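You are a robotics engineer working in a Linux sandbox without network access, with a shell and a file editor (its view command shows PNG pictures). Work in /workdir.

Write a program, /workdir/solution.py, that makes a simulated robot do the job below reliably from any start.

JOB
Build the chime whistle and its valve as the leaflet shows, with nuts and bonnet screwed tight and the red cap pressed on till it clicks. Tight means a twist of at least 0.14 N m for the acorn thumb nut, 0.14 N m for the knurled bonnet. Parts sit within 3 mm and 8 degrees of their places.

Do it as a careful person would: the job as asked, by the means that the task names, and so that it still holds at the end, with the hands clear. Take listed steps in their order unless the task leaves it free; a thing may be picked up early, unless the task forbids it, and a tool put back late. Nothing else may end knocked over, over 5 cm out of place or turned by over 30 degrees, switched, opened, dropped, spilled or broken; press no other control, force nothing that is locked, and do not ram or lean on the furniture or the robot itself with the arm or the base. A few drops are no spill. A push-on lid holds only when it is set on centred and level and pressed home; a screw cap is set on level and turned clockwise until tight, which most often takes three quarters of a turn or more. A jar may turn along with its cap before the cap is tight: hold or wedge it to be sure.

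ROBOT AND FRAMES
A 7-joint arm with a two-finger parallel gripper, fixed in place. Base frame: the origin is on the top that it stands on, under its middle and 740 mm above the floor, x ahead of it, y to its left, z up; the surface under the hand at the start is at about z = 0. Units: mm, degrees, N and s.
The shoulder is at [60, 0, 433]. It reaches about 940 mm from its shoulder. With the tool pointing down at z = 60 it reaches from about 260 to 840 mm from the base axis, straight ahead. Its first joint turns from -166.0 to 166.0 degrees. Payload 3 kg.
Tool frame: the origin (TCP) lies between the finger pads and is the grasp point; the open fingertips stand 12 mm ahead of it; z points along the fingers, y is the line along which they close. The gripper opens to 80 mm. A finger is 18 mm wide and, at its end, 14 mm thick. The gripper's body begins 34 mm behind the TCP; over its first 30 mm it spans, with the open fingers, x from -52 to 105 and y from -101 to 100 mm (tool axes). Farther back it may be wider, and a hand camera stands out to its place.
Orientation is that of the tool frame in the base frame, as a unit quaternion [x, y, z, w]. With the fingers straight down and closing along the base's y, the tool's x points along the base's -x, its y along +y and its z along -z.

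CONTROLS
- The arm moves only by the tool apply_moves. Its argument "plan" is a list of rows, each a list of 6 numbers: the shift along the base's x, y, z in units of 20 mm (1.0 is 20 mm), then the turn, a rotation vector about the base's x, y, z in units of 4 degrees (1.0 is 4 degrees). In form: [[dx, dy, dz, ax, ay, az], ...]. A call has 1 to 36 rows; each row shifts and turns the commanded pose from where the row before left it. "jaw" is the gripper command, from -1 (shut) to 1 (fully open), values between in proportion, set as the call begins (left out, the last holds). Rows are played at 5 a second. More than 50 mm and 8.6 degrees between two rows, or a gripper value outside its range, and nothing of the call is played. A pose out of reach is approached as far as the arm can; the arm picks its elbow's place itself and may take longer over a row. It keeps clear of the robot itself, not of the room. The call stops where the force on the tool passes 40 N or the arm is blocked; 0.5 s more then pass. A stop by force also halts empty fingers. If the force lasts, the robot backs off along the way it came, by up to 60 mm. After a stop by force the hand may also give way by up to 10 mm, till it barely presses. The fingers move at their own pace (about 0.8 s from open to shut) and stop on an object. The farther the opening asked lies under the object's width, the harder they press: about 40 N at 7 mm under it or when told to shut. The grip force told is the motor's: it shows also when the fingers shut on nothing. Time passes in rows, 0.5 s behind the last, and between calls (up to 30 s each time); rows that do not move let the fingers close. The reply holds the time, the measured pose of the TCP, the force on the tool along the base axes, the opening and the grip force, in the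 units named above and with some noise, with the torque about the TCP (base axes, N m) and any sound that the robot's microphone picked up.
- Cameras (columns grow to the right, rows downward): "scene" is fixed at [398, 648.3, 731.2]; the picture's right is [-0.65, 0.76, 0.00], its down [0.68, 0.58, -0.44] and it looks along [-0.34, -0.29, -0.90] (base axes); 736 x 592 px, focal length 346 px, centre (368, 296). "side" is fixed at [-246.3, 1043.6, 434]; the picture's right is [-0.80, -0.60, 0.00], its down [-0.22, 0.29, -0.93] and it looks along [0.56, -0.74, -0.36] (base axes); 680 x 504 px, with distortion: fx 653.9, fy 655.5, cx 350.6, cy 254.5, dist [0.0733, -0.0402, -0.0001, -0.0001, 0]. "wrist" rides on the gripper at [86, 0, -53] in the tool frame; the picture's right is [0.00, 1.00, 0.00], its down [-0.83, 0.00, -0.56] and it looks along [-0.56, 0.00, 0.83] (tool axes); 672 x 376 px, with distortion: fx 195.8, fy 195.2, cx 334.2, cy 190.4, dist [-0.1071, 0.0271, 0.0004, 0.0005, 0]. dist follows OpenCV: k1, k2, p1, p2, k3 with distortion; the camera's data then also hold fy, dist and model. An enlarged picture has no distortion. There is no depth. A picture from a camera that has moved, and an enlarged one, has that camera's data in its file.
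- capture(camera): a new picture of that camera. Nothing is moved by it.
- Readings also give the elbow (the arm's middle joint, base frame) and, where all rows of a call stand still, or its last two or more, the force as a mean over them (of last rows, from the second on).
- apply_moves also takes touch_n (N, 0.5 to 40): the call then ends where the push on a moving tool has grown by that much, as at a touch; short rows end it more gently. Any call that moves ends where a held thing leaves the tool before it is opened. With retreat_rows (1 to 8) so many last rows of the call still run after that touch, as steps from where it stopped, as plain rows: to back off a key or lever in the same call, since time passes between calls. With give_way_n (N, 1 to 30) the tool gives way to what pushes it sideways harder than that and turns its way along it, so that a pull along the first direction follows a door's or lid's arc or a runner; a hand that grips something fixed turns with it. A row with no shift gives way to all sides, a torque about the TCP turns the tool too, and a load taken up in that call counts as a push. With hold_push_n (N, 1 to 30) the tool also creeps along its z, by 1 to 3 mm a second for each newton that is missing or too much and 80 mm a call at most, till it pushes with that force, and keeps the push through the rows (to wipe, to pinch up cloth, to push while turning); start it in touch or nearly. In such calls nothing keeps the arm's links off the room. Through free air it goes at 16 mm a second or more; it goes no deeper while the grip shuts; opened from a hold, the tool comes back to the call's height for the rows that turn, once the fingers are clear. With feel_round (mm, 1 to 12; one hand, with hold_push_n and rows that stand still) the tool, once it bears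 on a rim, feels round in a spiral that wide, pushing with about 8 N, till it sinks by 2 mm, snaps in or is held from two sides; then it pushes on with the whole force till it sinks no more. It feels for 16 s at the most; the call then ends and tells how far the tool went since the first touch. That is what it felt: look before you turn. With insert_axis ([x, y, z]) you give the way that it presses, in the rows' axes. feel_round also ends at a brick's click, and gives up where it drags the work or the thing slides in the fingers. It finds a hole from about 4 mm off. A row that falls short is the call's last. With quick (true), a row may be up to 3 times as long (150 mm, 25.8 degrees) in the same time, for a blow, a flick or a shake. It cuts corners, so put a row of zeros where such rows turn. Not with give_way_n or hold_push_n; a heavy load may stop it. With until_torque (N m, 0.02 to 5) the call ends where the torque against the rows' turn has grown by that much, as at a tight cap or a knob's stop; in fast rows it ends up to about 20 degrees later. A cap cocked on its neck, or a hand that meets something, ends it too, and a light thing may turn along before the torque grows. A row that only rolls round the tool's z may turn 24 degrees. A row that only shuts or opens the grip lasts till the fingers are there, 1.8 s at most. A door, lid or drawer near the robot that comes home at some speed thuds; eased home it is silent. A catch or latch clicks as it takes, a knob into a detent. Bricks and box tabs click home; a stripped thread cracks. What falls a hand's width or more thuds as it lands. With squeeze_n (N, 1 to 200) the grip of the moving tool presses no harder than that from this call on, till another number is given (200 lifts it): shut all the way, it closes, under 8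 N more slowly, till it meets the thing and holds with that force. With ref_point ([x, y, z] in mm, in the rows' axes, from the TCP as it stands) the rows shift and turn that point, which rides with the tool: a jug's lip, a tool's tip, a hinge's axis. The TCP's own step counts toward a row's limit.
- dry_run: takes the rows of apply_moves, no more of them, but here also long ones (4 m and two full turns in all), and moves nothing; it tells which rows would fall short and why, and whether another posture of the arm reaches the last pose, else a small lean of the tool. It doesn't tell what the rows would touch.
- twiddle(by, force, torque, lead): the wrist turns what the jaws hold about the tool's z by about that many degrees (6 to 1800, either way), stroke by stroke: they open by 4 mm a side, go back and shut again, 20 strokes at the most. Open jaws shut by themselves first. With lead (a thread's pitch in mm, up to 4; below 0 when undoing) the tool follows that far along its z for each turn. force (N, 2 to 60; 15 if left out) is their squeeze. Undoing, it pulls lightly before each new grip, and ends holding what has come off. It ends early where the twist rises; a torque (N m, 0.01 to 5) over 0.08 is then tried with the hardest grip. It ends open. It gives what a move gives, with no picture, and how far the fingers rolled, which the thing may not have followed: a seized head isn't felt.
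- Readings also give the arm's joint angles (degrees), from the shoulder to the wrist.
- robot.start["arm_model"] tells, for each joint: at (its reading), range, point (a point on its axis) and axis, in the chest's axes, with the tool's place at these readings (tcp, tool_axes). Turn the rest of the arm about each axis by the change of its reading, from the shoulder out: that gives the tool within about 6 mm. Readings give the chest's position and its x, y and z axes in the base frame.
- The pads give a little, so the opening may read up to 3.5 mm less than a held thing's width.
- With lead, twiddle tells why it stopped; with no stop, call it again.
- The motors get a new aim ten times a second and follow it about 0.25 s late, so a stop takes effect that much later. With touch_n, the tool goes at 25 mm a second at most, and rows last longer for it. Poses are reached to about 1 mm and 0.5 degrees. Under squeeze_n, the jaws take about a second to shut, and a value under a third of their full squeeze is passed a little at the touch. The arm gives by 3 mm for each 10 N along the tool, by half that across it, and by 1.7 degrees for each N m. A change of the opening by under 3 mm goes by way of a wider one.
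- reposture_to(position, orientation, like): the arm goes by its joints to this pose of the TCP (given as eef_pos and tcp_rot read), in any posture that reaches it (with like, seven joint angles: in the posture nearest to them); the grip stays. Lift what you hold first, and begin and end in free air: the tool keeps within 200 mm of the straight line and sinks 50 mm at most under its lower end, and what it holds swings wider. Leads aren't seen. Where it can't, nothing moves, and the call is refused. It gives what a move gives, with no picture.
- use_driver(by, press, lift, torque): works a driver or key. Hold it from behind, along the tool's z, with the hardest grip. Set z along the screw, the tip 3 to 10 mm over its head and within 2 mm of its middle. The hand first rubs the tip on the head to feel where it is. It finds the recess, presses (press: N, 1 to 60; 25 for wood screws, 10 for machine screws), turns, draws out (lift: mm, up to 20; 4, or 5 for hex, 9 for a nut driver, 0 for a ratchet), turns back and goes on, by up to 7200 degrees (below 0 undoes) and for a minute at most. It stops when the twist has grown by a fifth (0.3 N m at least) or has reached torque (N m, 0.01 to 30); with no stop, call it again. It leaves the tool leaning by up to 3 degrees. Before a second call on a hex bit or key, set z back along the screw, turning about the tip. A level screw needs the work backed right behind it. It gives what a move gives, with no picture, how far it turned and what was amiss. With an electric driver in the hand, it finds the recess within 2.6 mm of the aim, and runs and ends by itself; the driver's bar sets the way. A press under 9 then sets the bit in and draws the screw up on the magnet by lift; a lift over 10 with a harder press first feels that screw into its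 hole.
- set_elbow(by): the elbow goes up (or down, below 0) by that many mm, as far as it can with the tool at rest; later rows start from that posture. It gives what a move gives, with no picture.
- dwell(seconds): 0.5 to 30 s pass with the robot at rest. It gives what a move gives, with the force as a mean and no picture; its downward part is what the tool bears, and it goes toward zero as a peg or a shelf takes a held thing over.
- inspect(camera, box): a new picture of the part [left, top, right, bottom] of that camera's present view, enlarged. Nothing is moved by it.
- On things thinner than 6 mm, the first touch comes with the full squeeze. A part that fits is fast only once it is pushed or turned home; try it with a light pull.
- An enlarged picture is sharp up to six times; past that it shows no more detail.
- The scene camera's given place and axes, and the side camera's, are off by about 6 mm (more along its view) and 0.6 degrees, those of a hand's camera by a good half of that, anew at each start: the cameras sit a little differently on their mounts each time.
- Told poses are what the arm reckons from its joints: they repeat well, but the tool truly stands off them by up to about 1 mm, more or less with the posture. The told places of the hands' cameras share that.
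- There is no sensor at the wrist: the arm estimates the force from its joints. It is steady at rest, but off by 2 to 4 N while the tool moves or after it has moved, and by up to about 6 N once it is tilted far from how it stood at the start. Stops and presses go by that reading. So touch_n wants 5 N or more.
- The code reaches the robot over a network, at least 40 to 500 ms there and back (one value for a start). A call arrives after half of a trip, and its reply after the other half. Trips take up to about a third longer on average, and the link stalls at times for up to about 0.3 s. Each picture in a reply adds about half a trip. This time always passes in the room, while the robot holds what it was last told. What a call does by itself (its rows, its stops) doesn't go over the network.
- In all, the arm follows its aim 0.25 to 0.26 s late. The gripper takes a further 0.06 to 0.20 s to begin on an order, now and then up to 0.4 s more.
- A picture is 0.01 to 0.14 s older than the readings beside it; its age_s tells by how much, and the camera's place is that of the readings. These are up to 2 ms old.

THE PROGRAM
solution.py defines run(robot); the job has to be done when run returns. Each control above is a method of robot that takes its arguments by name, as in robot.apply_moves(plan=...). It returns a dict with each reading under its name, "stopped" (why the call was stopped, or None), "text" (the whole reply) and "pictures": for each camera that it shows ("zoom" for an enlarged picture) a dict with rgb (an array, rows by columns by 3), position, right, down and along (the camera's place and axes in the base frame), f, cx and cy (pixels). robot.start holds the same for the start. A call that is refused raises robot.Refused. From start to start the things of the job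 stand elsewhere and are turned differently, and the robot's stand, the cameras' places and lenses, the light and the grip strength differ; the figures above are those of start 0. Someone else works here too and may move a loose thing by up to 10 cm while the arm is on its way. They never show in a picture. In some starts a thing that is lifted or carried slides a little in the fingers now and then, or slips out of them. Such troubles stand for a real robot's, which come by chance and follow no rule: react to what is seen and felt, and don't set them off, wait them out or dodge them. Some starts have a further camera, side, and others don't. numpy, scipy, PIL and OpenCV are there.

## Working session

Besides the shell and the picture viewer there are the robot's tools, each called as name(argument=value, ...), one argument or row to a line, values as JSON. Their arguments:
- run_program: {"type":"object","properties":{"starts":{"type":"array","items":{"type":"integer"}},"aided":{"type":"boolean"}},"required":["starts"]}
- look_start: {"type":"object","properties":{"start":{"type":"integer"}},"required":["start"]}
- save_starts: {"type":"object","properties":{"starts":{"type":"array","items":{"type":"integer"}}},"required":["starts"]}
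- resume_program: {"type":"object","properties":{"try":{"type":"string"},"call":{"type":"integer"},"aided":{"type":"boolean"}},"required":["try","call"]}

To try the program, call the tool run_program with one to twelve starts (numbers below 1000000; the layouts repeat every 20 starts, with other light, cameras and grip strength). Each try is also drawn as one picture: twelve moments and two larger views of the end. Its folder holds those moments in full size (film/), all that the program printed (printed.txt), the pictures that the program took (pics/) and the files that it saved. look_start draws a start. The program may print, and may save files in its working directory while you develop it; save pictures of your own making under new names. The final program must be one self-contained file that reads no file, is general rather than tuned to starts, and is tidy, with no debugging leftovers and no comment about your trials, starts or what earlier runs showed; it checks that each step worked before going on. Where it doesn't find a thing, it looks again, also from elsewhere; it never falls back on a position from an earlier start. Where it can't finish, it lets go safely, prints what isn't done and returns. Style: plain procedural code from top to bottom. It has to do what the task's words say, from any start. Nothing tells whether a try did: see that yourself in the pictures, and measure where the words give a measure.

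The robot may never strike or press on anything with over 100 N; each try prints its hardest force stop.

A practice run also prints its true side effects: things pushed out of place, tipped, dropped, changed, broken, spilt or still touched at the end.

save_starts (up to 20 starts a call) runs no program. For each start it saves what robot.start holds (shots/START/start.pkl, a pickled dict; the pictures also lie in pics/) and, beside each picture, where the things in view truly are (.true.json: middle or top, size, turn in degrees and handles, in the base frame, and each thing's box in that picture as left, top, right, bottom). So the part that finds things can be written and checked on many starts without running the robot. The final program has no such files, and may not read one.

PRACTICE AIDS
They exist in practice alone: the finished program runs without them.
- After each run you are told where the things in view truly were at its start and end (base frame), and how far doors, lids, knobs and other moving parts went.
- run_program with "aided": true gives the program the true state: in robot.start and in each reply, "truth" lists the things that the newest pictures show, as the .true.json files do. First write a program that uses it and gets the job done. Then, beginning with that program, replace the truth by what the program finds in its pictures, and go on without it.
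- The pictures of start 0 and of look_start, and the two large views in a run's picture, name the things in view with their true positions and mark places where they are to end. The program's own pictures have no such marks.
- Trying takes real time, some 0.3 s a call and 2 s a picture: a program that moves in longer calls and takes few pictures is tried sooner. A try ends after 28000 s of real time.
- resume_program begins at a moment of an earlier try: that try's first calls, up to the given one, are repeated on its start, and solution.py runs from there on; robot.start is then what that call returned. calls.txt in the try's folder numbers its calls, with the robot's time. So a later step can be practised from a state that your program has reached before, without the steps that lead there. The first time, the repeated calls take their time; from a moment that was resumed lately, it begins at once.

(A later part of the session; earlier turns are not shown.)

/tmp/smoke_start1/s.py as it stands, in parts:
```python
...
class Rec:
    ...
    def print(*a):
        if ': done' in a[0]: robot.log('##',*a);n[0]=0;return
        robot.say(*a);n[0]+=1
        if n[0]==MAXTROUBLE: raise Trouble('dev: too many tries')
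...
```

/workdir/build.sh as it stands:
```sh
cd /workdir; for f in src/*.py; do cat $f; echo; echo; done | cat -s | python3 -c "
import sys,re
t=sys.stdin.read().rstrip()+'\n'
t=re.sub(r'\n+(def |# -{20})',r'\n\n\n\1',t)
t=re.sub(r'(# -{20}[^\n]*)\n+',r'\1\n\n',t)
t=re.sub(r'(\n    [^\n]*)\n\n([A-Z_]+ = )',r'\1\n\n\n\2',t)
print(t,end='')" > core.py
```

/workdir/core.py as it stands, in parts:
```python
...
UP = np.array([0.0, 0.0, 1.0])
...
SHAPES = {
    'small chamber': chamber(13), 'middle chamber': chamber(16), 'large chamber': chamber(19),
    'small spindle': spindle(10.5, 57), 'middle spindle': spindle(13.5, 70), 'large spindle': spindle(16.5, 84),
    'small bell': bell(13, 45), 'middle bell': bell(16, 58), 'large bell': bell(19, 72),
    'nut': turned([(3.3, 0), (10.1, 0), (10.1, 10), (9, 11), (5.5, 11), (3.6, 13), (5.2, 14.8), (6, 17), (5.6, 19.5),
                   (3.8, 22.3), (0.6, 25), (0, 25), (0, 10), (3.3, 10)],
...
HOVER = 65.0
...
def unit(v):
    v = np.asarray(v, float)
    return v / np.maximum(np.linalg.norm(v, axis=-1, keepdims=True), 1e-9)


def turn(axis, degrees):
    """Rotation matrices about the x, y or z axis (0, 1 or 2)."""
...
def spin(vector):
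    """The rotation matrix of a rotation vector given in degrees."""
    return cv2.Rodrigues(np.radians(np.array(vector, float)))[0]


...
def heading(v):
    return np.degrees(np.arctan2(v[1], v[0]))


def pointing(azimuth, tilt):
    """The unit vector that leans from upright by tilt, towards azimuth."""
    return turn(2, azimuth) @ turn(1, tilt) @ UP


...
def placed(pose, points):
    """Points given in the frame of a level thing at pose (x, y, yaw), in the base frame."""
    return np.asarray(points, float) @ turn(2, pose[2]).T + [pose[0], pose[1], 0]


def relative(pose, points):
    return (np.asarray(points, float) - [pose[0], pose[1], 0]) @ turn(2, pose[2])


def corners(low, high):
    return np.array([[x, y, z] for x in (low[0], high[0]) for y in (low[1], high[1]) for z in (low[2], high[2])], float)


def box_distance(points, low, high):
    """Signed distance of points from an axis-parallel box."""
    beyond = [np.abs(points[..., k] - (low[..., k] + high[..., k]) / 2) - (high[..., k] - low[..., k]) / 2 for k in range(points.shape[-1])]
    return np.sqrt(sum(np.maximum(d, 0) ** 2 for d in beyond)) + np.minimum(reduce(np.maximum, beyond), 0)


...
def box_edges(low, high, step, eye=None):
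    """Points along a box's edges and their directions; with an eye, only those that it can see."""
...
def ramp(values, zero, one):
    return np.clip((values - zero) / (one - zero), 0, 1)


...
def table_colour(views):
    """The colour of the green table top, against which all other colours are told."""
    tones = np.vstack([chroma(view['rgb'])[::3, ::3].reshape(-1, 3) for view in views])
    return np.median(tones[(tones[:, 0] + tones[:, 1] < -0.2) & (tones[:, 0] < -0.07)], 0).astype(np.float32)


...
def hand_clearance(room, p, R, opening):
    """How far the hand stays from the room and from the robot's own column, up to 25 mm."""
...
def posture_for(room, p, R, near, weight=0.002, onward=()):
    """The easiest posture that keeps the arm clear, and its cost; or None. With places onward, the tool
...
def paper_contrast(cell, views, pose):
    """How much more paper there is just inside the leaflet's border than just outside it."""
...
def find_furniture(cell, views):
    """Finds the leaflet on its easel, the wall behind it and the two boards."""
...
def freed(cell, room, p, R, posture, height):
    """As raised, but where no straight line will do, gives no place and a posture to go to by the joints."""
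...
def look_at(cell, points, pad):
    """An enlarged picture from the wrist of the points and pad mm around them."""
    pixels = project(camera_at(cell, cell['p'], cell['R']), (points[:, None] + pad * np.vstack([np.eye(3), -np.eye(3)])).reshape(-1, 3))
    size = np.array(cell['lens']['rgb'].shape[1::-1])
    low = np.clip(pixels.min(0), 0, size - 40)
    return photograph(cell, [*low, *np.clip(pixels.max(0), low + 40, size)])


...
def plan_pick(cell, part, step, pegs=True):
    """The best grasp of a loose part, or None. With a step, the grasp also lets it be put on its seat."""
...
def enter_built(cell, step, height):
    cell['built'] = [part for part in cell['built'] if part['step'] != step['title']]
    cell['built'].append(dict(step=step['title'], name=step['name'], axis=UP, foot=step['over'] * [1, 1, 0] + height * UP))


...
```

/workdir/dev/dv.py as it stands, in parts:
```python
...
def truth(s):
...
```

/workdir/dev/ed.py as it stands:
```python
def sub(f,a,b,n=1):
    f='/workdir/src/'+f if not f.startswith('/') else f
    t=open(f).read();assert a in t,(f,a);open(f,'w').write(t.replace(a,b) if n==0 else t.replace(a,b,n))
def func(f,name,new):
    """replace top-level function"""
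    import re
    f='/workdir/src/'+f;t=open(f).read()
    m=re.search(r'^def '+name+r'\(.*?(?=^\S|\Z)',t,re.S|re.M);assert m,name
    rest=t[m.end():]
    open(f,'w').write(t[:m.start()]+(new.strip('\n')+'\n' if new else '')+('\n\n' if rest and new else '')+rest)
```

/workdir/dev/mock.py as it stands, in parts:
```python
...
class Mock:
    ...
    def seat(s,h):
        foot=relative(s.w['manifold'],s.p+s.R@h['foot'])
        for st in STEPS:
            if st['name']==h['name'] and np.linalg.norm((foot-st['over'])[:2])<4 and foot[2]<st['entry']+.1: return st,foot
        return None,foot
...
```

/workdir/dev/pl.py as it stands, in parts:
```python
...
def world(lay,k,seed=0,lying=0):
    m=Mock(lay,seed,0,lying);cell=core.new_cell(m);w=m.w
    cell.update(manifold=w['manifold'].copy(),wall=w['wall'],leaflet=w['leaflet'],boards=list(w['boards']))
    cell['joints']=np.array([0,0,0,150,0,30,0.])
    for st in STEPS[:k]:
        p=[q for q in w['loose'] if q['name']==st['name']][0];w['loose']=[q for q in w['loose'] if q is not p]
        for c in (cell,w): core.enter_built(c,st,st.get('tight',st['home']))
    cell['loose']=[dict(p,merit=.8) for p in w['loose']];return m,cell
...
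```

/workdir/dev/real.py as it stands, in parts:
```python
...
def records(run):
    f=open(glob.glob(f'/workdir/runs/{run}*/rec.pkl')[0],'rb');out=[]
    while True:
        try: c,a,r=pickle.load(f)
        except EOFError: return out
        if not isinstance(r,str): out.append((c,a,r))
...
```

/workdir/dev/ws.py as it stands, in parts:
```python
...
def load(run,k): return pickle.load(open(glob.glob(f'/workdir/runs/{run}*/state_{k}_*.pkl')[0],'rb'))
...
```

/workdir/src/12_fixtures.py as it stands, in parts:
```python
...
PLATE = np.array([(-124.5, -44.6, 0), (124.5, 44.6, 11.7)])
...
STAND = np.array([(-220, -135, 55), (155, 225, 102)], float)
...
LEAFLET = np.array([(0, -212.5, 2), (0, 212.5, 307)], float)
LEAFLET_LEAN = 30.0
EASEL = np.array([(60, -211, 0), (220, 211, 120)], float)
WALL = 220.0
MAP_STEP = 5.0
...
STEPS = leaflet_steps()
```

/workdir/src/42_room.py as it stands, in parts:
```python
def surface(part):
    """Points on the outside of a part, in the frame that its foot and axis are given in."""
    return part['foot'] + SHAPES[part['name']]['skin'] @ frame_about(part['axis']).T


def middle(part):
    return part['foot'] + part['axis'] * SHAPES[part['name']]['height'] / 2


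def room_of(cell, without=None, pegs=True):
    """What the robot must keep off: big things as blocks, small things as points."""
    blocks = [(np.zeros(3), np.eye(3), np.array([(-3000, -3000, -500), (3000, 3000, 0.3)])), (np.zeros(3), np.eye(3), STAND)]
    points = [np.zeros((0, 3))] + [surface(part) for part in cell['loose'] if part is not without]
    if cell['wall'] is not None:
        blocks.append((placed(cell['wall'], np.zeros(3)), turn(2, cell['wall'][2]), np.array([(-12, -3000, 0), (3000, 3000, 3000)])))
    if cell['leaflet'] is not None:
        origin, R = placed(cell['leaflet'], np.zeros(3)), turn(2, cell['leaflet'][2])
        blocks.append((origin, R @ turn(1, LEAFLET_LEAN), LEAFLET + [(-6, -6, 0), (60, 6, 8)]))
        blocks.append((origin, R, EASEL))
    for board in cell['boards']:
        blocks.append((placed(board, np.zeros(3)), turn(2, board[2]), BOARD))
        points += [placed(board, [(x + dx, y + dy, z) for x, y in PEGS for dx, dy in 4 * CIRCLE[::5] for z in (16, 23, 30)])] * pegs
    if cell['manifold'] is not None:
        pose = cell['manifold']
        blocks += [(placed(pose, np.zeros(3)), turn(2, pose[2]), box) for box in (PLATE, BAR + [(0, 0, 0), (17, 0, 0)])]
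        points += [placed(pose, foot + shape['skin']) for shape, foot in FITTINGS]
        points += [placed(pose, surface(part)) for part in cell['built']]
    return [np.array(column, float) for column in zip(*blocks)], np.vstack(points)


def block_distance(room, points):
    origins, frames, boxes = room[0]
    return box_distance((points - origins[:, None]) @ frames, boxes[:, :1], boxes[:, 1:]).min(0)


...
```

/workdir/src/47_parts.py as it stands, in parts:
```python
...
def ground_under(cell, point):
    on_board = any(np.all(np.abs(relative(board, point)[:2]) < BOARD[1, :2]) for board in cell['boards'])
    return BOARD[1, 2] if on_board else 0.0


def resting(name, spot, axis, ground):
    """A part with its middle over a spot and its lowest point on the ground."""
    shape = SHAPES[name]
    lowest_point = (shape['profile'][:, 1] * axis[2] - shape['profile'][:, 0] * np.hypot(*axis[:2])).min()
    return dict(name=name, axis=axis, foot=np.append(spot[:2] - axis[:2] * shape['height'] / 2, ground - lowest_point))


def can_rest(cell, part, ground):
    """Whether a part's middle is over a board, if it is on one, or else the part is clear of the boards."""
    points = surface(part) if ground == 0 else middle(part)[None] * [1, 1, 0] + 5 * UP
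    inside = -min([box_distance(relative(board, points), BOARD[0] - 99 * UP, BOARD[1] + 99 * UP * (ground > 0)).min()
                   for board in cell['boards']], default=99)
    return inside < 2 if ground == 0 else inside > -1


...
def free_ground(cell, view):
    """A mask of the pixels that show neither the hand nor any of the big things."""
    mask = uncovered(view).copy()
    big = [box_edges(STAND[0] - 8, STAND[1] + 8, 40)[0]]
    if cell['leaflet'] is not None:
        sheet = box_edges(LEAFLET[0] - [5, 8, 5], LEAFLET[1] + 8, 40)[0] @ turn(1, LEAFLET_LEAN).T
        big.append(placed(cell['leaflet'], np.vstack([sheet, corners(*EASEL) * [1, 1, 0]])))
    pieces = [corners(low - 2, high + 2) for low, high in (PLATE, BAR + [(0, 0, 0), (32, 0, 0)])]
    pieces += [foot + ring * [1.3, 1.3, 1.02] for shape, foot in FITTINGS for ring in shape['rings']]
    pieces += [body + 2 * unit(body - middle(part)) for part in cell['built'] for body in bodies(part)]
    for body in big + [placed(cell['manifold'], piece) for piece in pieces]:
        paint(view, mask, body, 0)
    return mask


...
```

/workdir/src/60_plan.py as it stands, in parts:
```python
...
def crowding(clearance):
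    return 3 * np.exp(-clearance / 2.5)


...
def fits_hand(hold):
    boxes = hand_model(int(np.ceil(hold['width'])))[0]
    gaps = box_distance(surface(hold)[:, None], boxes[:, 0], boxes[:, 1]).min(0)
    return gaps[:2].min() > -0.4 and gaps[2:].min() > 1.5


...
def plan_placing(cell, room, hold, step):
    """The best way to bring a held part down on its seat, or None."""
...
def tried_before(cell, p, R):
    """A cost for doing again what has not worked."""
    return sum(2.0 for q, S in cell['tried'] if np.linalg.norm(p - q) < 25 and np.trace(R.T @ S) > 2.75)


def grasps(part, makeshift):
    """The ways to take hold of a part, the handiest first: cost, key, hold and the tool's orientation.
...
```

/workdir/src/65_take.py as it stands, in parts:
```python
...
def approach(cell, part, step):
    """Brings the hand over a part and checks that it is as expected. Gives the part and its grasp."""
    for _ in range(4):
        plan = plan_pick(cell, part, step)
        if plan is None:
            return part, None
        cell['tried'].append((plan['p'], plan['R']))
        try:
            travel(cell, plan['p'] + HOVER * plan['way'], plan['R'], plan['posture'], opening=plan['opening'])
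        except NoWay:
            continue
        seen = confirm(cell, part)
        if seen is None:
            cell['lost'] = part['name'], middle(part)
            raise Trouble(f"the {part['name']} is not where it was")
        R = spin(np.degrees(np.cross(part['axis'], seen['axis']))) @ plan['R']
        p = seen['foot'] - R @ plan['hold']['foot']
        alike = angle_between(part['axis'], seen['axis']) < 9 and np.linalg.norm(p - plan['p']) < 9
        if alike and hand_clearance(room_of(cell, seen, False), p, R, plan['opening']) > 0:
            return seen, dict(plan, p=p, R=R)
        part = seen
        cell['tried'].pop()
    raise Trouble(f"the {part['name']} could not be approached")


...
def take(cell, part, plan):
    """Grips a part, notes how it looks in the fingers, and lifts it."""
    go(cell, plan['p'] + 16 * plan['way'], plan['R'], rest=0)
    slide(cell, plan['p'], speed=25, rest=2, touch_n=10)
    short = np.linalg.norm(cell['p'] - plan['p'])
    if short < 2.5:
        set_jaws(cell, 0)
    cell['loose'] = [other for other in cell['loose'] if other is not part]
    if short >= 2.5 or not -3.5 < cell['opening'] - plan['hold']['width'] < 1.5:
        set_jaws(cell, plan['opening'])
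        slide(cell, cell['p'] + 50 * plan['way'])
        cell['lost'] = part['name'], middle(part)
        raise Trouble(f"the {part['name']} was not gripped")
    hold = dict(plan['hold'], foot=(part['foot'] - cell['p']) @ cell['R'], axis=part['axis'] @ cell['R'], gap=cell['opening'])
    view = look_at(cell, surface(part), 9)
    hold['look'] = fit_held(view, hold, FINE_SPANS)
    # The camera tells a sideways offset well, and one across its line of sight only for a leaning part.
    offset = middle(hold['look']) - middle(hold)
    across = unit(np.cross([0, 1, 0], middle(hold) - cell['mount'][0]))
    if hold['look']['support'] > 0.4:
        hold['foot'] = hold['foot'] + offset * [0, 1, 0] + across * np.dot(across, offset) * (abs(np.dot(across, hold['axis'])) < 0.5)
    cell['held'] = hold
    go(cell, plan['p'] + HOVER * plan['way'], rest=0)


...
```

View /tmp/a.png

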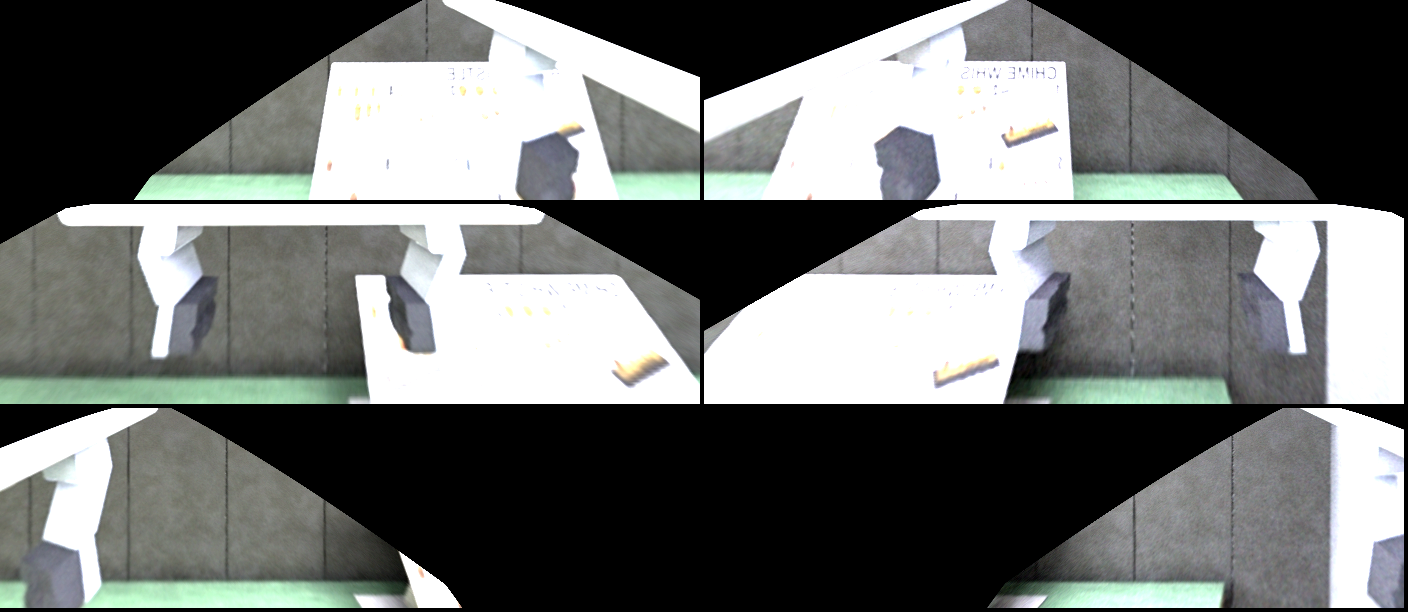

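View /workdir/start0/pics/000_side.png

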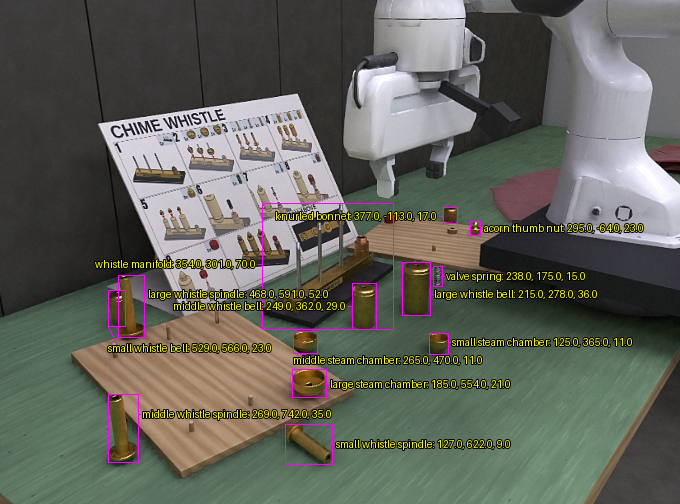

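```bash
cd /workdir && dev/py - <<'E'
from at import *
S=pickle.load(open('/tmp/surveys.pkl','rb'));F={}
for k,(s,V) in sorted(S.items(),key=lambda x:(x[1][0],x[0][0]!='L')):
    if s in F: continue
    m=[t for t in truth(s) if t['name']=='manifold'][0];cell=dict(manifold=np.array([*m['centre'][:2],m['yaw']],float),green=table_colour(V),loose=[],built=[],leaflet=None)
    find_furniture(cell,V);F[s]={k:cell[k] for k in('wall','leaflet','boards')};L=cell['leaflet']
    print(s,k,L,'wall',relative(L,cell['wall']*[1,1,0])[0].round(),round(cell['wall'][2]-L[2],1),[round(paper_contrast(cell,V,L+turn(2,L[2])[:,1]*d)) for d in (-20,-10,0,10,20)])
    for v in V: v.pop('colours',0);v.pop('gradients',0)
pickle.dump(F,open('dev/furn.pkl','wb'))
E
for r in runs/02[345]*; do echo $r; ls $r | grep -v state_ | tr '\n' ' '; echo; done | head -8; cat runs/024_start102/printed.txt | tail -30
```

```text
0 L0 [454.76 300.09  -0.84] wall 227.0 1.0 [237, 299, 444, 351, 248]
1 L1 [ 462.51 -183.93  -45.38] wall 226.0 0.0 [315, 391, 693, 383, 324]
2 L2 [ 539.06 -113.03  -44.83] wall 228.0 0.0 [372, 415, 722, 425, 381]
3 L3 [452.96 304.8   -0.08] wall 222.0 1.0 [293, 353, 593, 320, 284]
4 L4 [ 537.88 -116.58  -45.25] wall 227.0 0.0 [363, 382, 678, 462, 366]
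5 L5 [ 415.13 -468.24  -91.09] wall 229.0 1.0 [254, 277, 460, 274, 259]
6 L6 [452.83 205.48  -0.89] wall 224.0 1.0 [224, 372, 530, 252, 229]
7 L7 [ 321.6  -459.95  -90.23] wall 226.0 0.0 [221, 277, 479, 268, 237]
8 L8 [460.87 380.37   2.07] wall 220.0 -2.0 [314, 380, 644, 369, 313]
9 L9 [ 551.29 -104.64  -45.93] wall 224.0 1.0 [360, 430, 713, 413, 364]
10 L10 [ 538.87 -111.97  -44.16] wall 231.0 -1.0 [287, 440, 553, 300, 300]
11 L11 [ 464.85 -178.09  -45.37] wall 225.0 1.0 [293, 345, 612, 433, 317]
12 020_start12 [ 508.44 -154.4   -44.1 ] wall 216.0 -1.0 [331, 378, 687, 384, 343]
13 L13 [ 450.39 -399.81    0.17] wall 230.0 0.0 [265, 289, 524, 339, 271]
16 L16 [ 530.83 -112.61  -44.61] wall 227.0 0.0 [221, 255, 534, 295, 223]
18 L18 [601.37 -38.77 -45.5 ] wall 224.0 1.0 [331, 424, 629, 383, 323]
runs/023_start100
calls.txt film film.png pics printed.txt rec.pkl solution.py trace.txt 
runs/023_start101
calls.txt film film.png pics printed.txt rec.pkl solution.py trace.txt 
runs/023_start111
calls.txt film film.png pics printed.txt rec.pkl solution.py trace.txt 
runs/023_start113
calls.txt film film.png pics printed.txt rec.pkl solution.py trace.txt 
[376 613s] STAIRS nut free {0.06: 1, 0.1: 1, 0.14: 0, 0.18: 0, 0.22: 0, 0.27: 0} of 2
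[457 783s] STAIRS nut tight {0.06: 3, 0.1: 2, 0.14: 1, 0.18: 2, 0.22: 1, 0.27: 0} of 3
[585 1075s] not resisting nut on the large bell
[586 1077s] nut on the large bell: the hand was stopped as it turned the nut
[782 1481s] STAIRS bonnet tight {0.06: 3, 0.1: 3, 0.14: 2, 0.18: 3, 0.22: 2, 0.27: 1} of 3
[812 1524s] end, real 3284 cpu 117
```

```bash
cd /workdir && dev/py - <<'E'
from at import *
for d in sorted(glob.glob('runs/02[45]*')):
    run=os.path.basename(d);R=records(run);seen={};print(run,len(R))
    p=None
    for n,(c,a,r) in enumerate(R):
        if 'eef_pos' in r: p=np.array(r['eef_pos'])
        T=r.get('truth') or []
        T=T['things'] if isinstance(T,dict) else T
        for t in T:
            if 'nut' in t['name']: continue
            c_=np.array(t['centre']);o=seen.get(t['name'])
            if o is not None and np.linalg.norm(c_-o[0])>8 and c_[2]<60 and o[0][2]<60 and np.linalg.norm(c_-o[0])<130 and np.linalg.norm(c_-p)>45: print('  ',n,'(last seen',o[1],')',t['name'],o[0],c_,round(np.linalg.norm(c_-o[0])),'tcp',p.round())
            seen[t['name']]=(c_,n)
E
```

```text
024_start100 809
024_start102 813
024_start108 156
   133 (last seen 132 ) large steam chamber [500. 652.  11.] [559. 631.  11.] 63 tcp [499. 651.  40.]
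024_start111 863
025_start102 305
025_start108 295
025_start111 244
   198 (last seen 197 ) valve plunger [222. -89.   6.] [288. -36.   6.] 85 tcp [ 288. -139.  120.]
   199 (last seen 198 ) valve plunger [288. -36.   6.] [299. -46.   6.] 15 tcp [ 288. -139.  143.]
025_start120 132
   120 (last seen 119 ) small whistle bell [529. 566.  23.] [597. 551.  23.] 70 tcp [529. 566. 103.]
```

```bash
cd /workdir && dev/py - <<'E'
from ed import *
sub('12_fixtures.py',"EASEL = np.array([(60, -211, 0), (220, 211, 120)], float)\nWALL = 220.0","EASEL = np.array([[(0, -214, -20), (195, 214, 5)], [(110, -155, 0), (225, 155, 200)]], float)  # its foot and its strut\nWALL = 226.0")
sub('42_room.py',"LEAFLET + [(-6, -6, 0), (60, 6, 8)]))\n        blocks.append((origin, R, EASEL))","LEAFLET + [(-6, -5, 0), (18, 5, 8)]))\n        blocks += [(origin, R, box) for box in EASEL]")
sub('47_parts.py',"""        sheet = box_edges(LEAFLET[0] - [5, 8, 5], LEAFLET[1] + 8, 40)[0] @ turn(1, LEAFLET_LEAN).T
        big.append(placed(cell['leaflet'], np.vstack([sheet, corners(*EASEL) * [1, 1, 0]])))""","""        sheet = box_edges(LEAFLET[0] - 5, LEAFLET[1] + 5, 40)[0] @ turn(1, LEAFLET_LEAN).T
        big += [placed(cell['leaflet'], piece) for piece in (sheet, corners(*EASEL[0]) * [1, 1.01, 0], corners(*EASEL[1]))]""")
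E
sh build.sh; cat > dev/mc.py <<'E'
from pl import *
def samples(lay,n,seed=0,lying=0):
    rng=np.random.default_rng(seed+lay)
    for k in range(16):
        m,cell=world(lay,k);st=STEPS[k];p=[q for q in cell['loose'] if q['name']==st['name']][0];room=room_of(cell,p,True)
        got=0
        for _ in range(200):
            a=rng.uniform(0,360);x=middle(p)+turn(2,a)[:,0]*rng.uniform(50,100);g=ground_under(cell,x)
            q=resting(p['name'],x,pointing(rng.uniform(0,360),SHAPES[p['name']]['rest']) if lying else p['axis'],g);P=surface(q)
            if block_distance(room,P*[1,1,0]+UP*(g+14)).min()<12 or cdist(P[:,:2],room[1][:,:2]).min()<12 or not can_rest(cell,q,g): continue
            if box_distance(relative(cell['leaflet'],P*[1,1,0]),*EASEL[0]).min()<10 or box_distance(relative(cell['manifold'],P*[1,1,0]),*PLATE).min()<10 or box_distance(P[:,:2],*STAND[:,:2]).min()<10 or np.hypot(*x[:2])>880: continue
            q['merit']=.8;yield k,dict(cell,loose=[o for o in cell['loose'] if o is not p]+[q]),q
            got+=1
            if got==n: break
if __name__=='__main__':
    bad=[];tot=0
    for lay in eval(sys.argv[1]):
        for k,cell,q in samples(lay,int(sys.argv[2]),0,int(sys.argv[3])):
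            tot+=1;t=time.time()
            if plan_pick(cell,q,None) is None:
                print(lay,k,q['name'],'L'*int(q['axis'][2]<.9),middle(q).round(),'r',round(np.hypot(*q['foot'][:2])),'leaf',relative(cell['leaflet'],middle(q))[:2].round(),'man',relative(cell['manifold'],middle(q))[:2].round(),round(time.time()-t,1),flush=True);bad.append((lay,k,cell,q))
    print(len(bad),'of',tot);pickle.dump(bad,open(sys.argv[4],'wb'))
E
(dev/py dev/mc.py "[0,1,2,3,4,5,6,7]" 4 0 /tmp/bad1.pkl > /tmp/mc1.txt &  dev/py dev/mc.py "[8,9,10,11,12,13,16,18]" 4 0 /tmp/bad2.pkl > /tmp/mc2.txt; wait); cat /tmp/mc1.txt /tmp/mc2.txt
```

```text
0 6 small bell  [598. 543.  22.] r 808 leaf [140. 245.] man [-210.  272.] 1.6
0 11 nut  [196. 120.  12.] r 230 leaf [-256. -184.] man [ 160. -179.] 2.9
0 13 plunger L [280. 206.   6.] r 353 leaf [-173.  -97.] man [ 85. -85.] 1.7
0 15 cap  [430. 287.   8.] r 517 leaf [-25. -13.] man [23. 73.] 5.8
0 15 cap  [428. 305.   8.] r 525 leaf [-27.   4.] man [ 5. 73.] 7.0
0 15 cap  [425. 417.   8.] r 595 leaf [-31. 116.] man [-106.   85.] 5.1
0 15 cap  [411. 421.   8.] r 588 leaf [-46. 120.] man [-112.   71.] 5.0
1 10 nut  [492. -97.  12.] r 502 leaf [-41.  82.] man [-73.  81.] 5.5
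1 10 nut  [ 396. -194.   12.] r 441 leaf [-40. -54.] man [64. 79.] 4.8
1 10 nut  [ 392. -211.   12.] r 445 leaf [-30. -70.] man [80. 88.] 4.1
1 10 nut  [ 406. -177.   12.] r 442 leaf [-45. -36.] man [45. 74.] 5.3
3 1 middle chamber  [549. 559.  10.] r 783 leaf [ 95. 254.] man [243. 191.] 2.6
3 7 middle bell  [570. 568.  29.] r 805 leaf [116. 264.] man [264. 200.] 1.9
3 7 middle bell  [570. 594.  29.] r 823 leaf [117. 289.] man [265. 225.] 2.2
6 8 large bell L [588. 510.  19.] r 811 leaf [130. 306.] man [-272.  258.] 1.5
7 5 large spindle L [ 658. -577.   12.] r 853 leaf [116. 337.] man [-358.  247.] 0.9
7 5 large spindle L [ 661. -573.   12.] r 852 leaf [111. 340.] man [-361.  243.] 0.7
7 15 cap  [ 378. -433.    8.] r 575 leaf [-27.  56.] man [-78. 103.] 8.0
7 15 cap  [ 270. -422.    8.] r 501 leaf [-38. -52.] man [30. 92.] 7.7
7 15 cap  [ 394. -415.    8.] r 572 leaf [-45.  73.] man [-94.  85.] 4.6
20 of 512
8 2 large chamber  [583. 629.  10.] r 857 leaf [131. 244.] man [367. 175.] 1.9
8 2 large chamber  [556. 648.  10.] r 854 leaf [105. 264.] man [347. 201.] 2.2
9 3 small spindle L [728. 388.   9.] r 815 leaf [-231.  469.] man [487. -35.] 1.1
9 3 small spindle L [793. 333.   9.] r 853 leaf [-146.  478.] man [ 475. -119.] 1.0
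9 10 nut  [ 459. -395.   12.] r 606 leaf [ 144. -269.] man [-319. -222.] 1.9
10 0 small chamber  [772.   1.  10.] r 772 leaf [ 88. 244.] man [-330. -214.] 2.1
10 0 small chamber  [776.  -8.  10.] r 776 leaf [ 97. 240.] man [-338. -210.] 2.3
11 9 nut  [176. -85.  12.] r 195 leaf [-269. -140.] man [ 133. -124.] 3.4
11 11 nut  [ 425. -168.   12.] r 457 leaf [-35. -21.] man [ 20. 113.] 4.8
11 11 nut  [ 331. -237.   12.] r 407 leaf [ -52. -136.] man [135.  93.] 2.9
13 11 nut L [ 424. -730.   18.] r 841 leaf [ -27. -330.] man [ 260. -259.] 3.3
13 11 nut L [ 442. -709.   18.] r 832 leaf [ -10. -309.] man [ 269. -234.] 2.5
13 14 bonnet L [ 476. -668.   13.] r 809 leaf [  25. -269.] man [ 289. -185.] 1.8
13 14 bonnet L [ 550. -662.   13.] r 849 leaf [  99. -262.] man [ 357. -154.] 1.8
13 14 bonnet L [ 477. -655.   13.] r 799 leaf [  26. -255.] man [ 286. -171.] 1.6
16 1 middle chamber L [566. -35.  13.] r 574 leaf [-29.  80.] man [133.  87.] 2.8
16 1 middle chamber L [559. -44.  13.] r 567 leaf [-28.  68.] man [137.  76.] 1.9
18 11 nut L [ 507. -310.    8.] r 584 leaf [ 128. -257.] man [260. 248.] 1.6
18 12 spring  [551.  -8.  15.] r 551 leaf [-58. -15.] man [16. 65.] 1.7
18 12 spring  [569. -31.  15.] r 569 leaf [-29. -18.] man [19. 94.] 2.4
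20 of 512
```

```bash
cd /workdir && dev/py - <<'E'
from ed import *
func('60_plan.py','plan_pick','''
def askew(part):
    """Last resorts, as grasps gives them: the hand comes down aslant or to one side of the part, and the
    closing fingers pull it straight. The hold tells under 'open' how the part lies until then."""
    found, variants = [], {}
    for cost, key, hold, R in grasps(part, True):
        if key not in variants:
            variants[key] = []
            for skew in (0, 16, -16, 30, -30) if key != 'ends' and key[2:] in ((0, 0), (0, 6)) else ():
                twist = spin(skew * np.cross(hold['axis'], [0, 1, 0]))
                lying = dict(hold, axis=twist @ hold['axis'], foot=hold['pivot'] + twist @ (hold['foot'] - hold['pivot']))
                points = surface(lying)
                half = np.abs(points[(np.abs(points[:, 0]) < 13) & (points[:, 2] > -30), 1]).max()
                for side in (0, 0.5, -0.5, 1, -1)[skew == 0:5 if half < 28 else 1]:
                    shifted = dict(lying, foot=lying['foot'] + [0, side * (36 - half), 0], width=2 * (half + abs(side) * (36 - half)))
                    if shifted['width'] < 73 and fits_hand(shifted):
                        variants[key].append((abs(skew) / 10 + 1.5 * abs(side), dict(hold, open=shifted), twist.T))
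        found += [(cost + extra, key, other, R @ twist) for extra, other, twist in variants[key]]
    return sorted(found, key=lambda grasp: grasp[0])


def best_grasp(cell, room, part, step, candidates):
    """The best of some grasps that there is room for, or None."""
    best, placings = None, {}
    for base, key, hold, R in candidates:
        if best and base > 0.4 * best['cost'] + 0.6 * best['base'] - 0.2:
            break
        if key in placings and placings[key] is None:
            continue
        before = hold.get('open', hold)
        p = part['foot'] - R @ before['foot']
        way = unit(UP - R[:, 2]) if R[2, 2] > -0.9 else UP
        for spare in (16, 8)[before['width'] > 64:]:
            opening = before['width'] + spare
            clearance = hand_clearance(room, p, R, opening)
            if not -5 < clearance < 3:
                break
        cost = base + crowding(clearance) + (16 - spare) / 16 + tried_before(cell, p, R)
        if clearance < 0.6 or (best and cost > best['cost']):
            continue
        if min(hand_clearance(room, p + d * way, R, opening) for d in (12, 30, HOVER)) < 0.6:
            continue
        high = posture_for(room, p, R, cell['joints'], onward=[p + HOVER * way])
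        if not high:
            continue
        ray = np.linspace(middle(part), p + HOVER * way + R @ cell['mount'][0], 16)[2:]
        cost += high[1] + 2 * ramp(min(cdist(ray, room[1]).min(), block_distance(room, ray).min() + 6), 16, 4)
        way_out = not (best and cost > best['cost']) and freed(dict(cell, held=hold, opening=hold['width']), room, p + HOVER * way, R, high[0], 110)
        if not way_out:
            continue
        cost += 2 * (way_out[0] is None)
        if key not in placings:
            placings[key] = plan_placing(cell, room, hold, step) if step else dict(cost=0)
        if placings[key] and (best is None or cost + placings[key]['cost'] < best['cost']):
            best = dict(cost=cost + placings[key]['cost'], base=base, hold=hold, key=key, p=p, R=R, way=way, opening=opening, posture=high[0])
    return best


def plan_pick(cell, part, step, anyhow=False):
    """The best grasp of a loose part, or None. With a step, the grasp also lets it be put on its seat."""
    rooms = [room_of(cell, part)] + [room_of(cell, part, pegs=False)] * int(ground_under(cell, middle(part)) > 0)
    for kind in [lambda: grasps(part, step is None)] + [lambda: askew(part)] * anyhow:
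        for room in rooms:
            if plan := best_grasp(cell, room, part, step, kind()):
                return plan
    return None
''')
sub('65_take.py',"plan = plan_pick(cell, part, step)\n        if plan is None:\n            return part, None","plan = plan_pick(cell, part, step, anyhow=step is None)\n        if plan is None:\n            return part, None")
sub('65_take.py',"p = seen['foot'] - R @ plan['hold']['foot']","p = seen['foot'] - R @ plan['hold'].get('open', plan['hold'])['foot']")
sub('65_take.py',"""    hold = dict(plan['hold'], foot=(part['foot'] - cell['p']) @ cell['R'], axis=part['axis'] @ cell['R'], gap=cell['opening'])
    view = look_at(cell, surface(part), 9)
""","""    foot, axis = plan['p'] + plan['R'] @ plan['hold']['foot'], plan['R'] @ plan['hold']['axis']
    hold = dict(plan['hold'], foot=(foot - cell['p']) @ cell['R'], axis=axis @ cell['R'], gap=cell['opening'])
    view = look_at(cell, surface(dict(part, foot=foot, axis=axis)), 9)
""")
E
sh build.sh; cat > dev/mc2.py <<'E'
from pl import *
for lay,k,cell,q in pickle.load(open(sys.argv[1],'rb')):
    t=time.time();pl=plan_pick(cell,q,None,True)
    print(lay,k,q['name'],'L'*int(q['axis'][2]<.9),'r',round(np.hypot(*q['foot'][:2])),'leaf',relative(cell['leaflet'],middle(q))[:2].round(),'man',relative(cell['manifold'],middle(q))[:2].round(),round(time.time()-t,1),pl and (pl['key'],round(pl['cost'],1),pl['hold'].get('open',pl['hold'])['axis'][1].round(2),round(pl['opening'])),flush=True)
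E
(timeout 500 dev/py dev/mc2.py /tmp/bad1.pkl > /tmp/mc1.txt & timeout 500 dev/py dev/mc2.py /tmp/bad2.pkl > /tmp/mc2.txt; wait); cat /tmp/mc1.txt /tmp/mc2.txt
```

```text
Traceback (most recent call last):
  File "/workdir/dev/mc2.py", line 3, in <module>
    t=time.time();pl=plan_pick(cell,q,None,True)
                     ~~~~~~~~~^^^^^^^^^^^^^^^^^^
  File "/workdir/core.py", line 1567, in plan_pick
    if plan := best_grasp(cell, room, part, step, kind()):
               ~~~~~~~~~~^^^^^^^^^^^^^^^^^^^^^^^^^^^^^^^^
  File "/workdir/core.py", line 1536, in best_grasp
    for spare in (16, 8)[before['width'] > 64:]:
                 ~~~~~~~^^^^^^^^^^^^^^^^^^^^^^^
TypeError: slice indices must be integers or None or have an __index__ method
Traceback (most recent call last):
  File "/workdir/dev/mc2.py", line 3, in <module>
    t=time.time();pl=plan_pick(cell,q,None,True)
                     ~~~~~~~~~^^^^^^^^^^^^^^^^^^
  File "/workdir/core.py", line 1567, in plan_pick
    if plan := best_grasp(cell, room, part, step, kind()):
               ~~~~~~~~~~^^^^^^^^^^^^^^^^^^^^^^^^^^^^^^^^
  File "/workdir/core.py", line 1536, in best_grasp
    for spare in (16, 8)[before['width'] > 64:]:
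                 ~~~~~~~^^^^^^^^^^^^^^^^^^^^^^^
TypeError: slice indices must be integers or None or have an __index__ method
```

```bash
cd /workdir && dev/py - <<'E'
from ed import *
sub('60_plan.py',"for spare in (16, 8)[before['width'] > 64:]:","for spare in (16, 8) if before['width'] <= 64 else (8,):")
E
sh build.sh; (timeout 560 dev/py dev/mc2.py /tmp/bad1.pkl > /tmp/mc1.txt & timeout 560 dev/py dev/mc2.py /tmp/bad2.pkl > /tmp/mc2.txt; wait); cat /tmp/mc1.txt /tmp/mc2.txt
```

```text
0 6 small bell  r 808 leaf [140. 245.] man [-210.  272.] 15.4 None
0 11 nut  r 230 leaf [-256. -184.] man [ 160. -179.] 20.8 None
0 13 plunger L r 353 leaf [-173.  -97.] man [ 85. -85.] 12.5 None
0 15 cap  r 517 leaf [-25. -13.] man [23. 73.] 62.5 None
0 15 cap  r 525 leaf [-27.   4.] man [ 5. 73.] 67.5 None
0 15 cap  r 595 leaf [-31. 116.] man [-106.   85.] 39.6 None
0 15 cap  r 588 leaf [-46. 120.] man [-112.   71.] 39.7 None
1 10 nut  r 502 leaf [-41.  82.] man [-73.  81.] 37.5 None
1 10 nut  r 441 leaf [-40. -54.] man [64. 79.] 11.1 ((10, (10.3, 20.2), 0, 6), np.float64(6.5), np.float64(0.0), 80)
1 10 nut  r 445 leaf [-30. -70.] man [80. 88.] 5.4 ((0, (10.3, 20.2), 0, 6), np.float64(5.1), np.float64(0.0), 54)
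1 10 nut  r 442 leaf [-45. -36.] man [45. 74.] 10.3 ((10, (10.3, 20.2), 0, 6), np.float64(5.6), np.float64(0.0), 80)
3 1 middle chamber  r 783 leaf [ 95. 254.] man [243. 191.] 22.1 None
3 7 middle bell  r 805 leaf [116. 264.] man [264. 200.] 5.1 ((-12, (43, 32), 0, 0), np.float64(6.6), np.float64(0.5), 79)
3 7 middle bell  r 823 leaf [117. 289.] man [265. 225.] 3.1 ((0, (43, 32), 0, 0), np.float64(5.4), np.float64(0.5), 79)
6 8 large bell L r 811 leaf [130. 306.] man [-272.  258.] 1.9 ((72, (14, 38), 0, 0), np.float64(9.6), np.float64(-0.28), 80)
7 5 large spindle L r 853 leaf [116. 337.] man [-358.  247.] 4.2 None
7 5 large spindle L r 852 leaf [111. 340.] man [-361.  243.] 4.2 None
7 15 cap  r 575 leaf [-27.  56.] man [-78. 103.] 39.4 None
7 15 cap  r 501 leaf [-38. -52.] man [30. 92.] 52.3 None
7 15 cap  r 572 leaf [-45.  73.] man [-94.  85.] 43.0 None
8 2 large chamber  r 857 leaf [131. 244.] man [367. 175.] 15.8 None
8 2 large chamber  r 854 leaf [105. 264.] man [347. 201.] 19.5 None
9 3 small spindle L r 815 leaf [-231.  469.] man [487. -35.] 5.3 None
9 3 small spindle L r 853 leaf [-146.  478.] man [ 475. -119.] 2.3 ((104, (33, 13), 0, 6), np.float64(11.5), np.float64(0.0), 80)
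9 10 nut  r 606 leaf [ 144. -269.] man [-319. -222.] 17.0 None
10 0 small chamber  r 772 leaf [ 88. 244.] man [-330. -214.] 20.3 None
10 0 small chamber  r 776 leaf [ 97. 240.] man [-338. -210.] 19.1 None
11 9 nut  r 195 leaf [-269. -140.] man [ 133. -124.] 24.6 None
11 11 nut  r 457 leaf [-35. -21.] man [ 20. 113.] 41.4 None
11 11 nut  r 407 leaf [ -52. -136.] man [135.  93.] 30.6 None
13 11 nut L r 841 leaf [ -27. -330.] man [ 260. -259.] 10.9 ((-96, (6, 20.2), 0, 6), np.float64(21.7), np.float64(-0.5), 80)
13 11 nut L r 832 leaf [ -10. -309.] man [ 269. -234.] 3.5 ((128, (6, 20.2), 0, 6), np.float64(10.0), np.float64(0.0), 80)
13 14 bonnet L r 809 leaf [  25. -269.] man [ 289. -185.] 8.7 None
13 14 bonnet L r 849 leaf [  99. -262.] man [ 357. -154.] 9.5 None
13 14 bonnet L r 799 leaf [  26. -255.] man [ 286. -171.] 8.4 None
16 1 middle chamber L r 574 leaf [-29.  80.] man [133.  87.] 11.4 None
16 1 middle chamber L r 567 leaf [-28.  68.] man [137.  76.] 12.2 None
18 11 nut L r 584 leaf [ 128. -257.] man [260. 248.] 4.7 None
18 12 spring  r 551 leaf [-58. -15.] man [16. 65.] 12.9 None
18 12 spring  r 569 leaf [-29. -18.] man [19. 94.] 9.6 None
```

```bash
cd /workdir && ls runs/023_start113 | tr '\n' ' '; dev/py - <<'E'
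from at import *
from why import why
cell=pickle.load(open(sorted(glob.glob('runs/023_start113/state_0_*.pkl'))[0],'rb'))
cell['leaflet']=np.array([456,-400.5,0]);print(cell['wall'])
for p in cell['loose']: print(p['name'],middle(p).round(),p['axis'].round(2),round(heading(p['axis'])),round(p['merit'],2))
print([(t['name'],t['centre'],t['yaw'],t['tilt']) for t in truth(13) if t['tilt']>5])
for s in (0,2,3,4,6,7,8,9,11,14,15,16,17,18,19): print(s,[(t['name'],t['centre'].round(),t['yaw'],t['tilt']) for t in truth(s) if t['tilt']>5 or np.hypot(*t['centre'][:2])>800])
for k in (9,10,11,14):
  for p in cell['loose']:
    if p['name']==STEPS[k]['name'] and np.hypot(*p['foot'][:2])>700:
        c=dict(cell,built=[]);
        for st in STEPS[:k]: enter_built(c,st,st.get('tight',st['home']))
        t=time.time();a=plan_pick(c,p,STEPS[k]);b=a or plan_pick(c,p,None,True);print(k,p['name'],middle(p).round(),a and a['key'],b and (b['key'],round(b['cost'],1),'open' in b['hold']),round(time.time()-t))
E
```

```text
calls.txt film film.png pics printed.txt rec.pkl solution.py state_0_53.pkl state_10_337.pkl state_1_75.pkl state_2_98.pkl state_3_125.pkl state_4_148.pkl state_5_175.pkl state_6_197.pkl state_7_219.pkl state_8_242.pkl state_9_268.pkl trace.txt [ 690.   -310.      0.14]
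large bell [241. -16.  46.] [0. 0. 1.] 0 0.74
large chamber [240.  57.  11.] [0. 0. 1.] 0 0.8
small bell [ 125. -234.   23.] [-0.  0.  1.] 180 0.71
small chamber [ 158. -162.   21.] [0. 0. 1.] 0 0.85
large spindle [387.  28.  42.] [-0. -0.  1.] -180 0.89
small spindle [421. -52.  39.] [ 0. -0.  1.] 0 0.71
middle chamber [360. -88.  21.] [0. 0. 1.] 0 0.8
bonnet [ 483. -723.   13.] [0.99 0.12 0.  ] 7 0.73
nut [ 450. -755.   23.] [-0.  0.  1.] 180 0.73
nut [ 477. -667.    8.] [ 0.87 -0.04 -0.49] -2 0.75
middle bell [ 380. -254.   29.] [-0.  0.  1.] 180 0.73
nut [ 187. -714.   23.] [0. 0. 1.] 0 0.77
cap [ 258. -601.    8.] [-0.  0.  1.] 180 0.65
spring [ 362. -600.   25.] [0. 0. 1.] 0 0.85
plunger [ 149. -530.   22.] [-0.  0.  1.] 180 0.66
middle spindle [299.  47.  35.] [ 0. -0.  1.] 0 0.76
plunger [488. 145.  22.] [-0.  0.  1.] 180 0.52
[('nut', array([ 478., -667.,    8.]), 82.0, 117), ('bonnet', array([ 483., -724.,   13.]), 96.0, 89)]
0 [('small spindle', array([127., 622.,   9.]), 82.0, 94), ('plunger', array([304., 152.,   6.]), -159.0, 97)]
2 [('small bell', array([776.,  41.,  13.]), -145.0, 90), ('middle spindle', array([766., 273.,  35.]), 80.0, 0), ('middle bell', array([863., 116.,  15.]), 80.0, 90)]
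3 [('small chamber', array([149., 596.,  11.]), 127.0, 65), ('large bell', array([500., 710.,  36.]), -167.0, 0)]
4 [('small spindle', array([757., 327.,  29.]), -8.0, 0), ('middle bell', array([823., 237.,  16.]), 107.0, 90), ('large bell', array([524., 349.,  19.]), -145.0, 89)]
6 [('large bell', array([517., 481.,  19.]), -113.0, 90)]
7 [('middle spindle', array([ 696., -510.,   35.]), -21.0, 0), ('large spindle', array([ 600., -518.,   12.]), 173.0, 97)]
8 [('large chamber', array([500., 652.,  11.]), -63.0, 0), ('large spindle', array([420., 774.,  52.]), -156.0, 0), ('spring', array([491., 107.,   6.]), 110.0, 90), ('bonnet', array([347., -35.,  13.]), 13.0, 90)]
9 [('small spindle', array([734., 330.,   9.]), 131.0, 94)]
11 [('small bell', array([745.,   9.,  13.]), 34.0, 90), ('large chamber', array([393., 184.,  14.]), -70.0, 53), ('large spindle', array([405., 260.,  12.]), 36.0, 97), ('large bell', array([633., 299.,  18.]), 130.0, 90)]
14 [('small chamber', array([507., 634.,  11.]), 25.0, 0), ('small bell', array([473., 711.,  23.]), -70.0, 0), ('middle chamber', array([345., 736.,  11.]), -49.0, 0), ('large spindle', array([411., 716.,  42.]), 152.0, 0)]
15 [('middle bell', array([794., 268.,  29.]), 10.0, 0)]
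16 [('small chamber', array([840., 131.,  11.]), 137.0, 0), ('middle chamber', array([600.,  36.,  13.]), -52.0, 63), ('large spindle', array([478., 340.,  12.]), -123.0, 97), ('nut', array([ 171., -342.,    8.]), 95.0, 117)]
17 [('middle spindle', array([493., 692.,  35.]), -152.0, 0), ('middle bell', array([398., 719.,  39.]), 75.0, 0), ('nut', array([499., 124.,   8.]), -64.0, 117)]
18 [('small chamber', array([848., 202.,  21.]), 67.0, 0), ('small spindle', array([789., 333.,  39.]), 3.0, 0), ('small bell', array([861., 162.,  23.]), -101.0, 0), ('middle spindle', array([587., 415.,  10.]), -149.0, 96), ('large chamber', array([623., 177.,  13.]), -65.0, 45), ('nut', array([ 440., -260.,    8.]), -130.0, 117)]
19 [('middle spindle', array([474., 655.,  45.]), 130.0, 0), ('middle bell', array([314., 788.,  29.]), -19.0, 0), ('large spindle', array([214., 823.,  42.]), 110.0, 0)]
9 nut [ 450. -755.   23.] None None 65
9 nut [ 477. -667.    8.] None ((-128, (6, 20.2), 0, 6), np.float64(14.6), True) 8
9 nut [ 187. -714.   23.] (0, (10.3, 20.2), 0, 6) ((0, (10.3, 20.2), 0, 6), np.float64(3.4), False) 2
10 nut [ 450. -755.   23.] None None 66
10 nut [ 477. -667.    8.] None ((-128, (6, 20.2), 0, 6), np.float64(14.6), True) 8
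10 nut [ 187. -714.   23.] (0, (10.3, 20.2), 0, 6) ((0, (10.3, 20.2), 0, 6), np.float64(3.4), False) 2
11 nut [ 450. -755.   23.] None None 69
11 nut [ 477. -667.    8.] None ((-128, (6, 20.2), 0, 6), np.float64(14.6), True) 8
11 nut [ 187. -714.   23.] (0, (10.3, 20.2), 0, 6) ((0, (10.3, 20.2), 0, 6), np.float64(3.4), False) 2
14 bonnet [ 483. -723.   13.] None None 15
```

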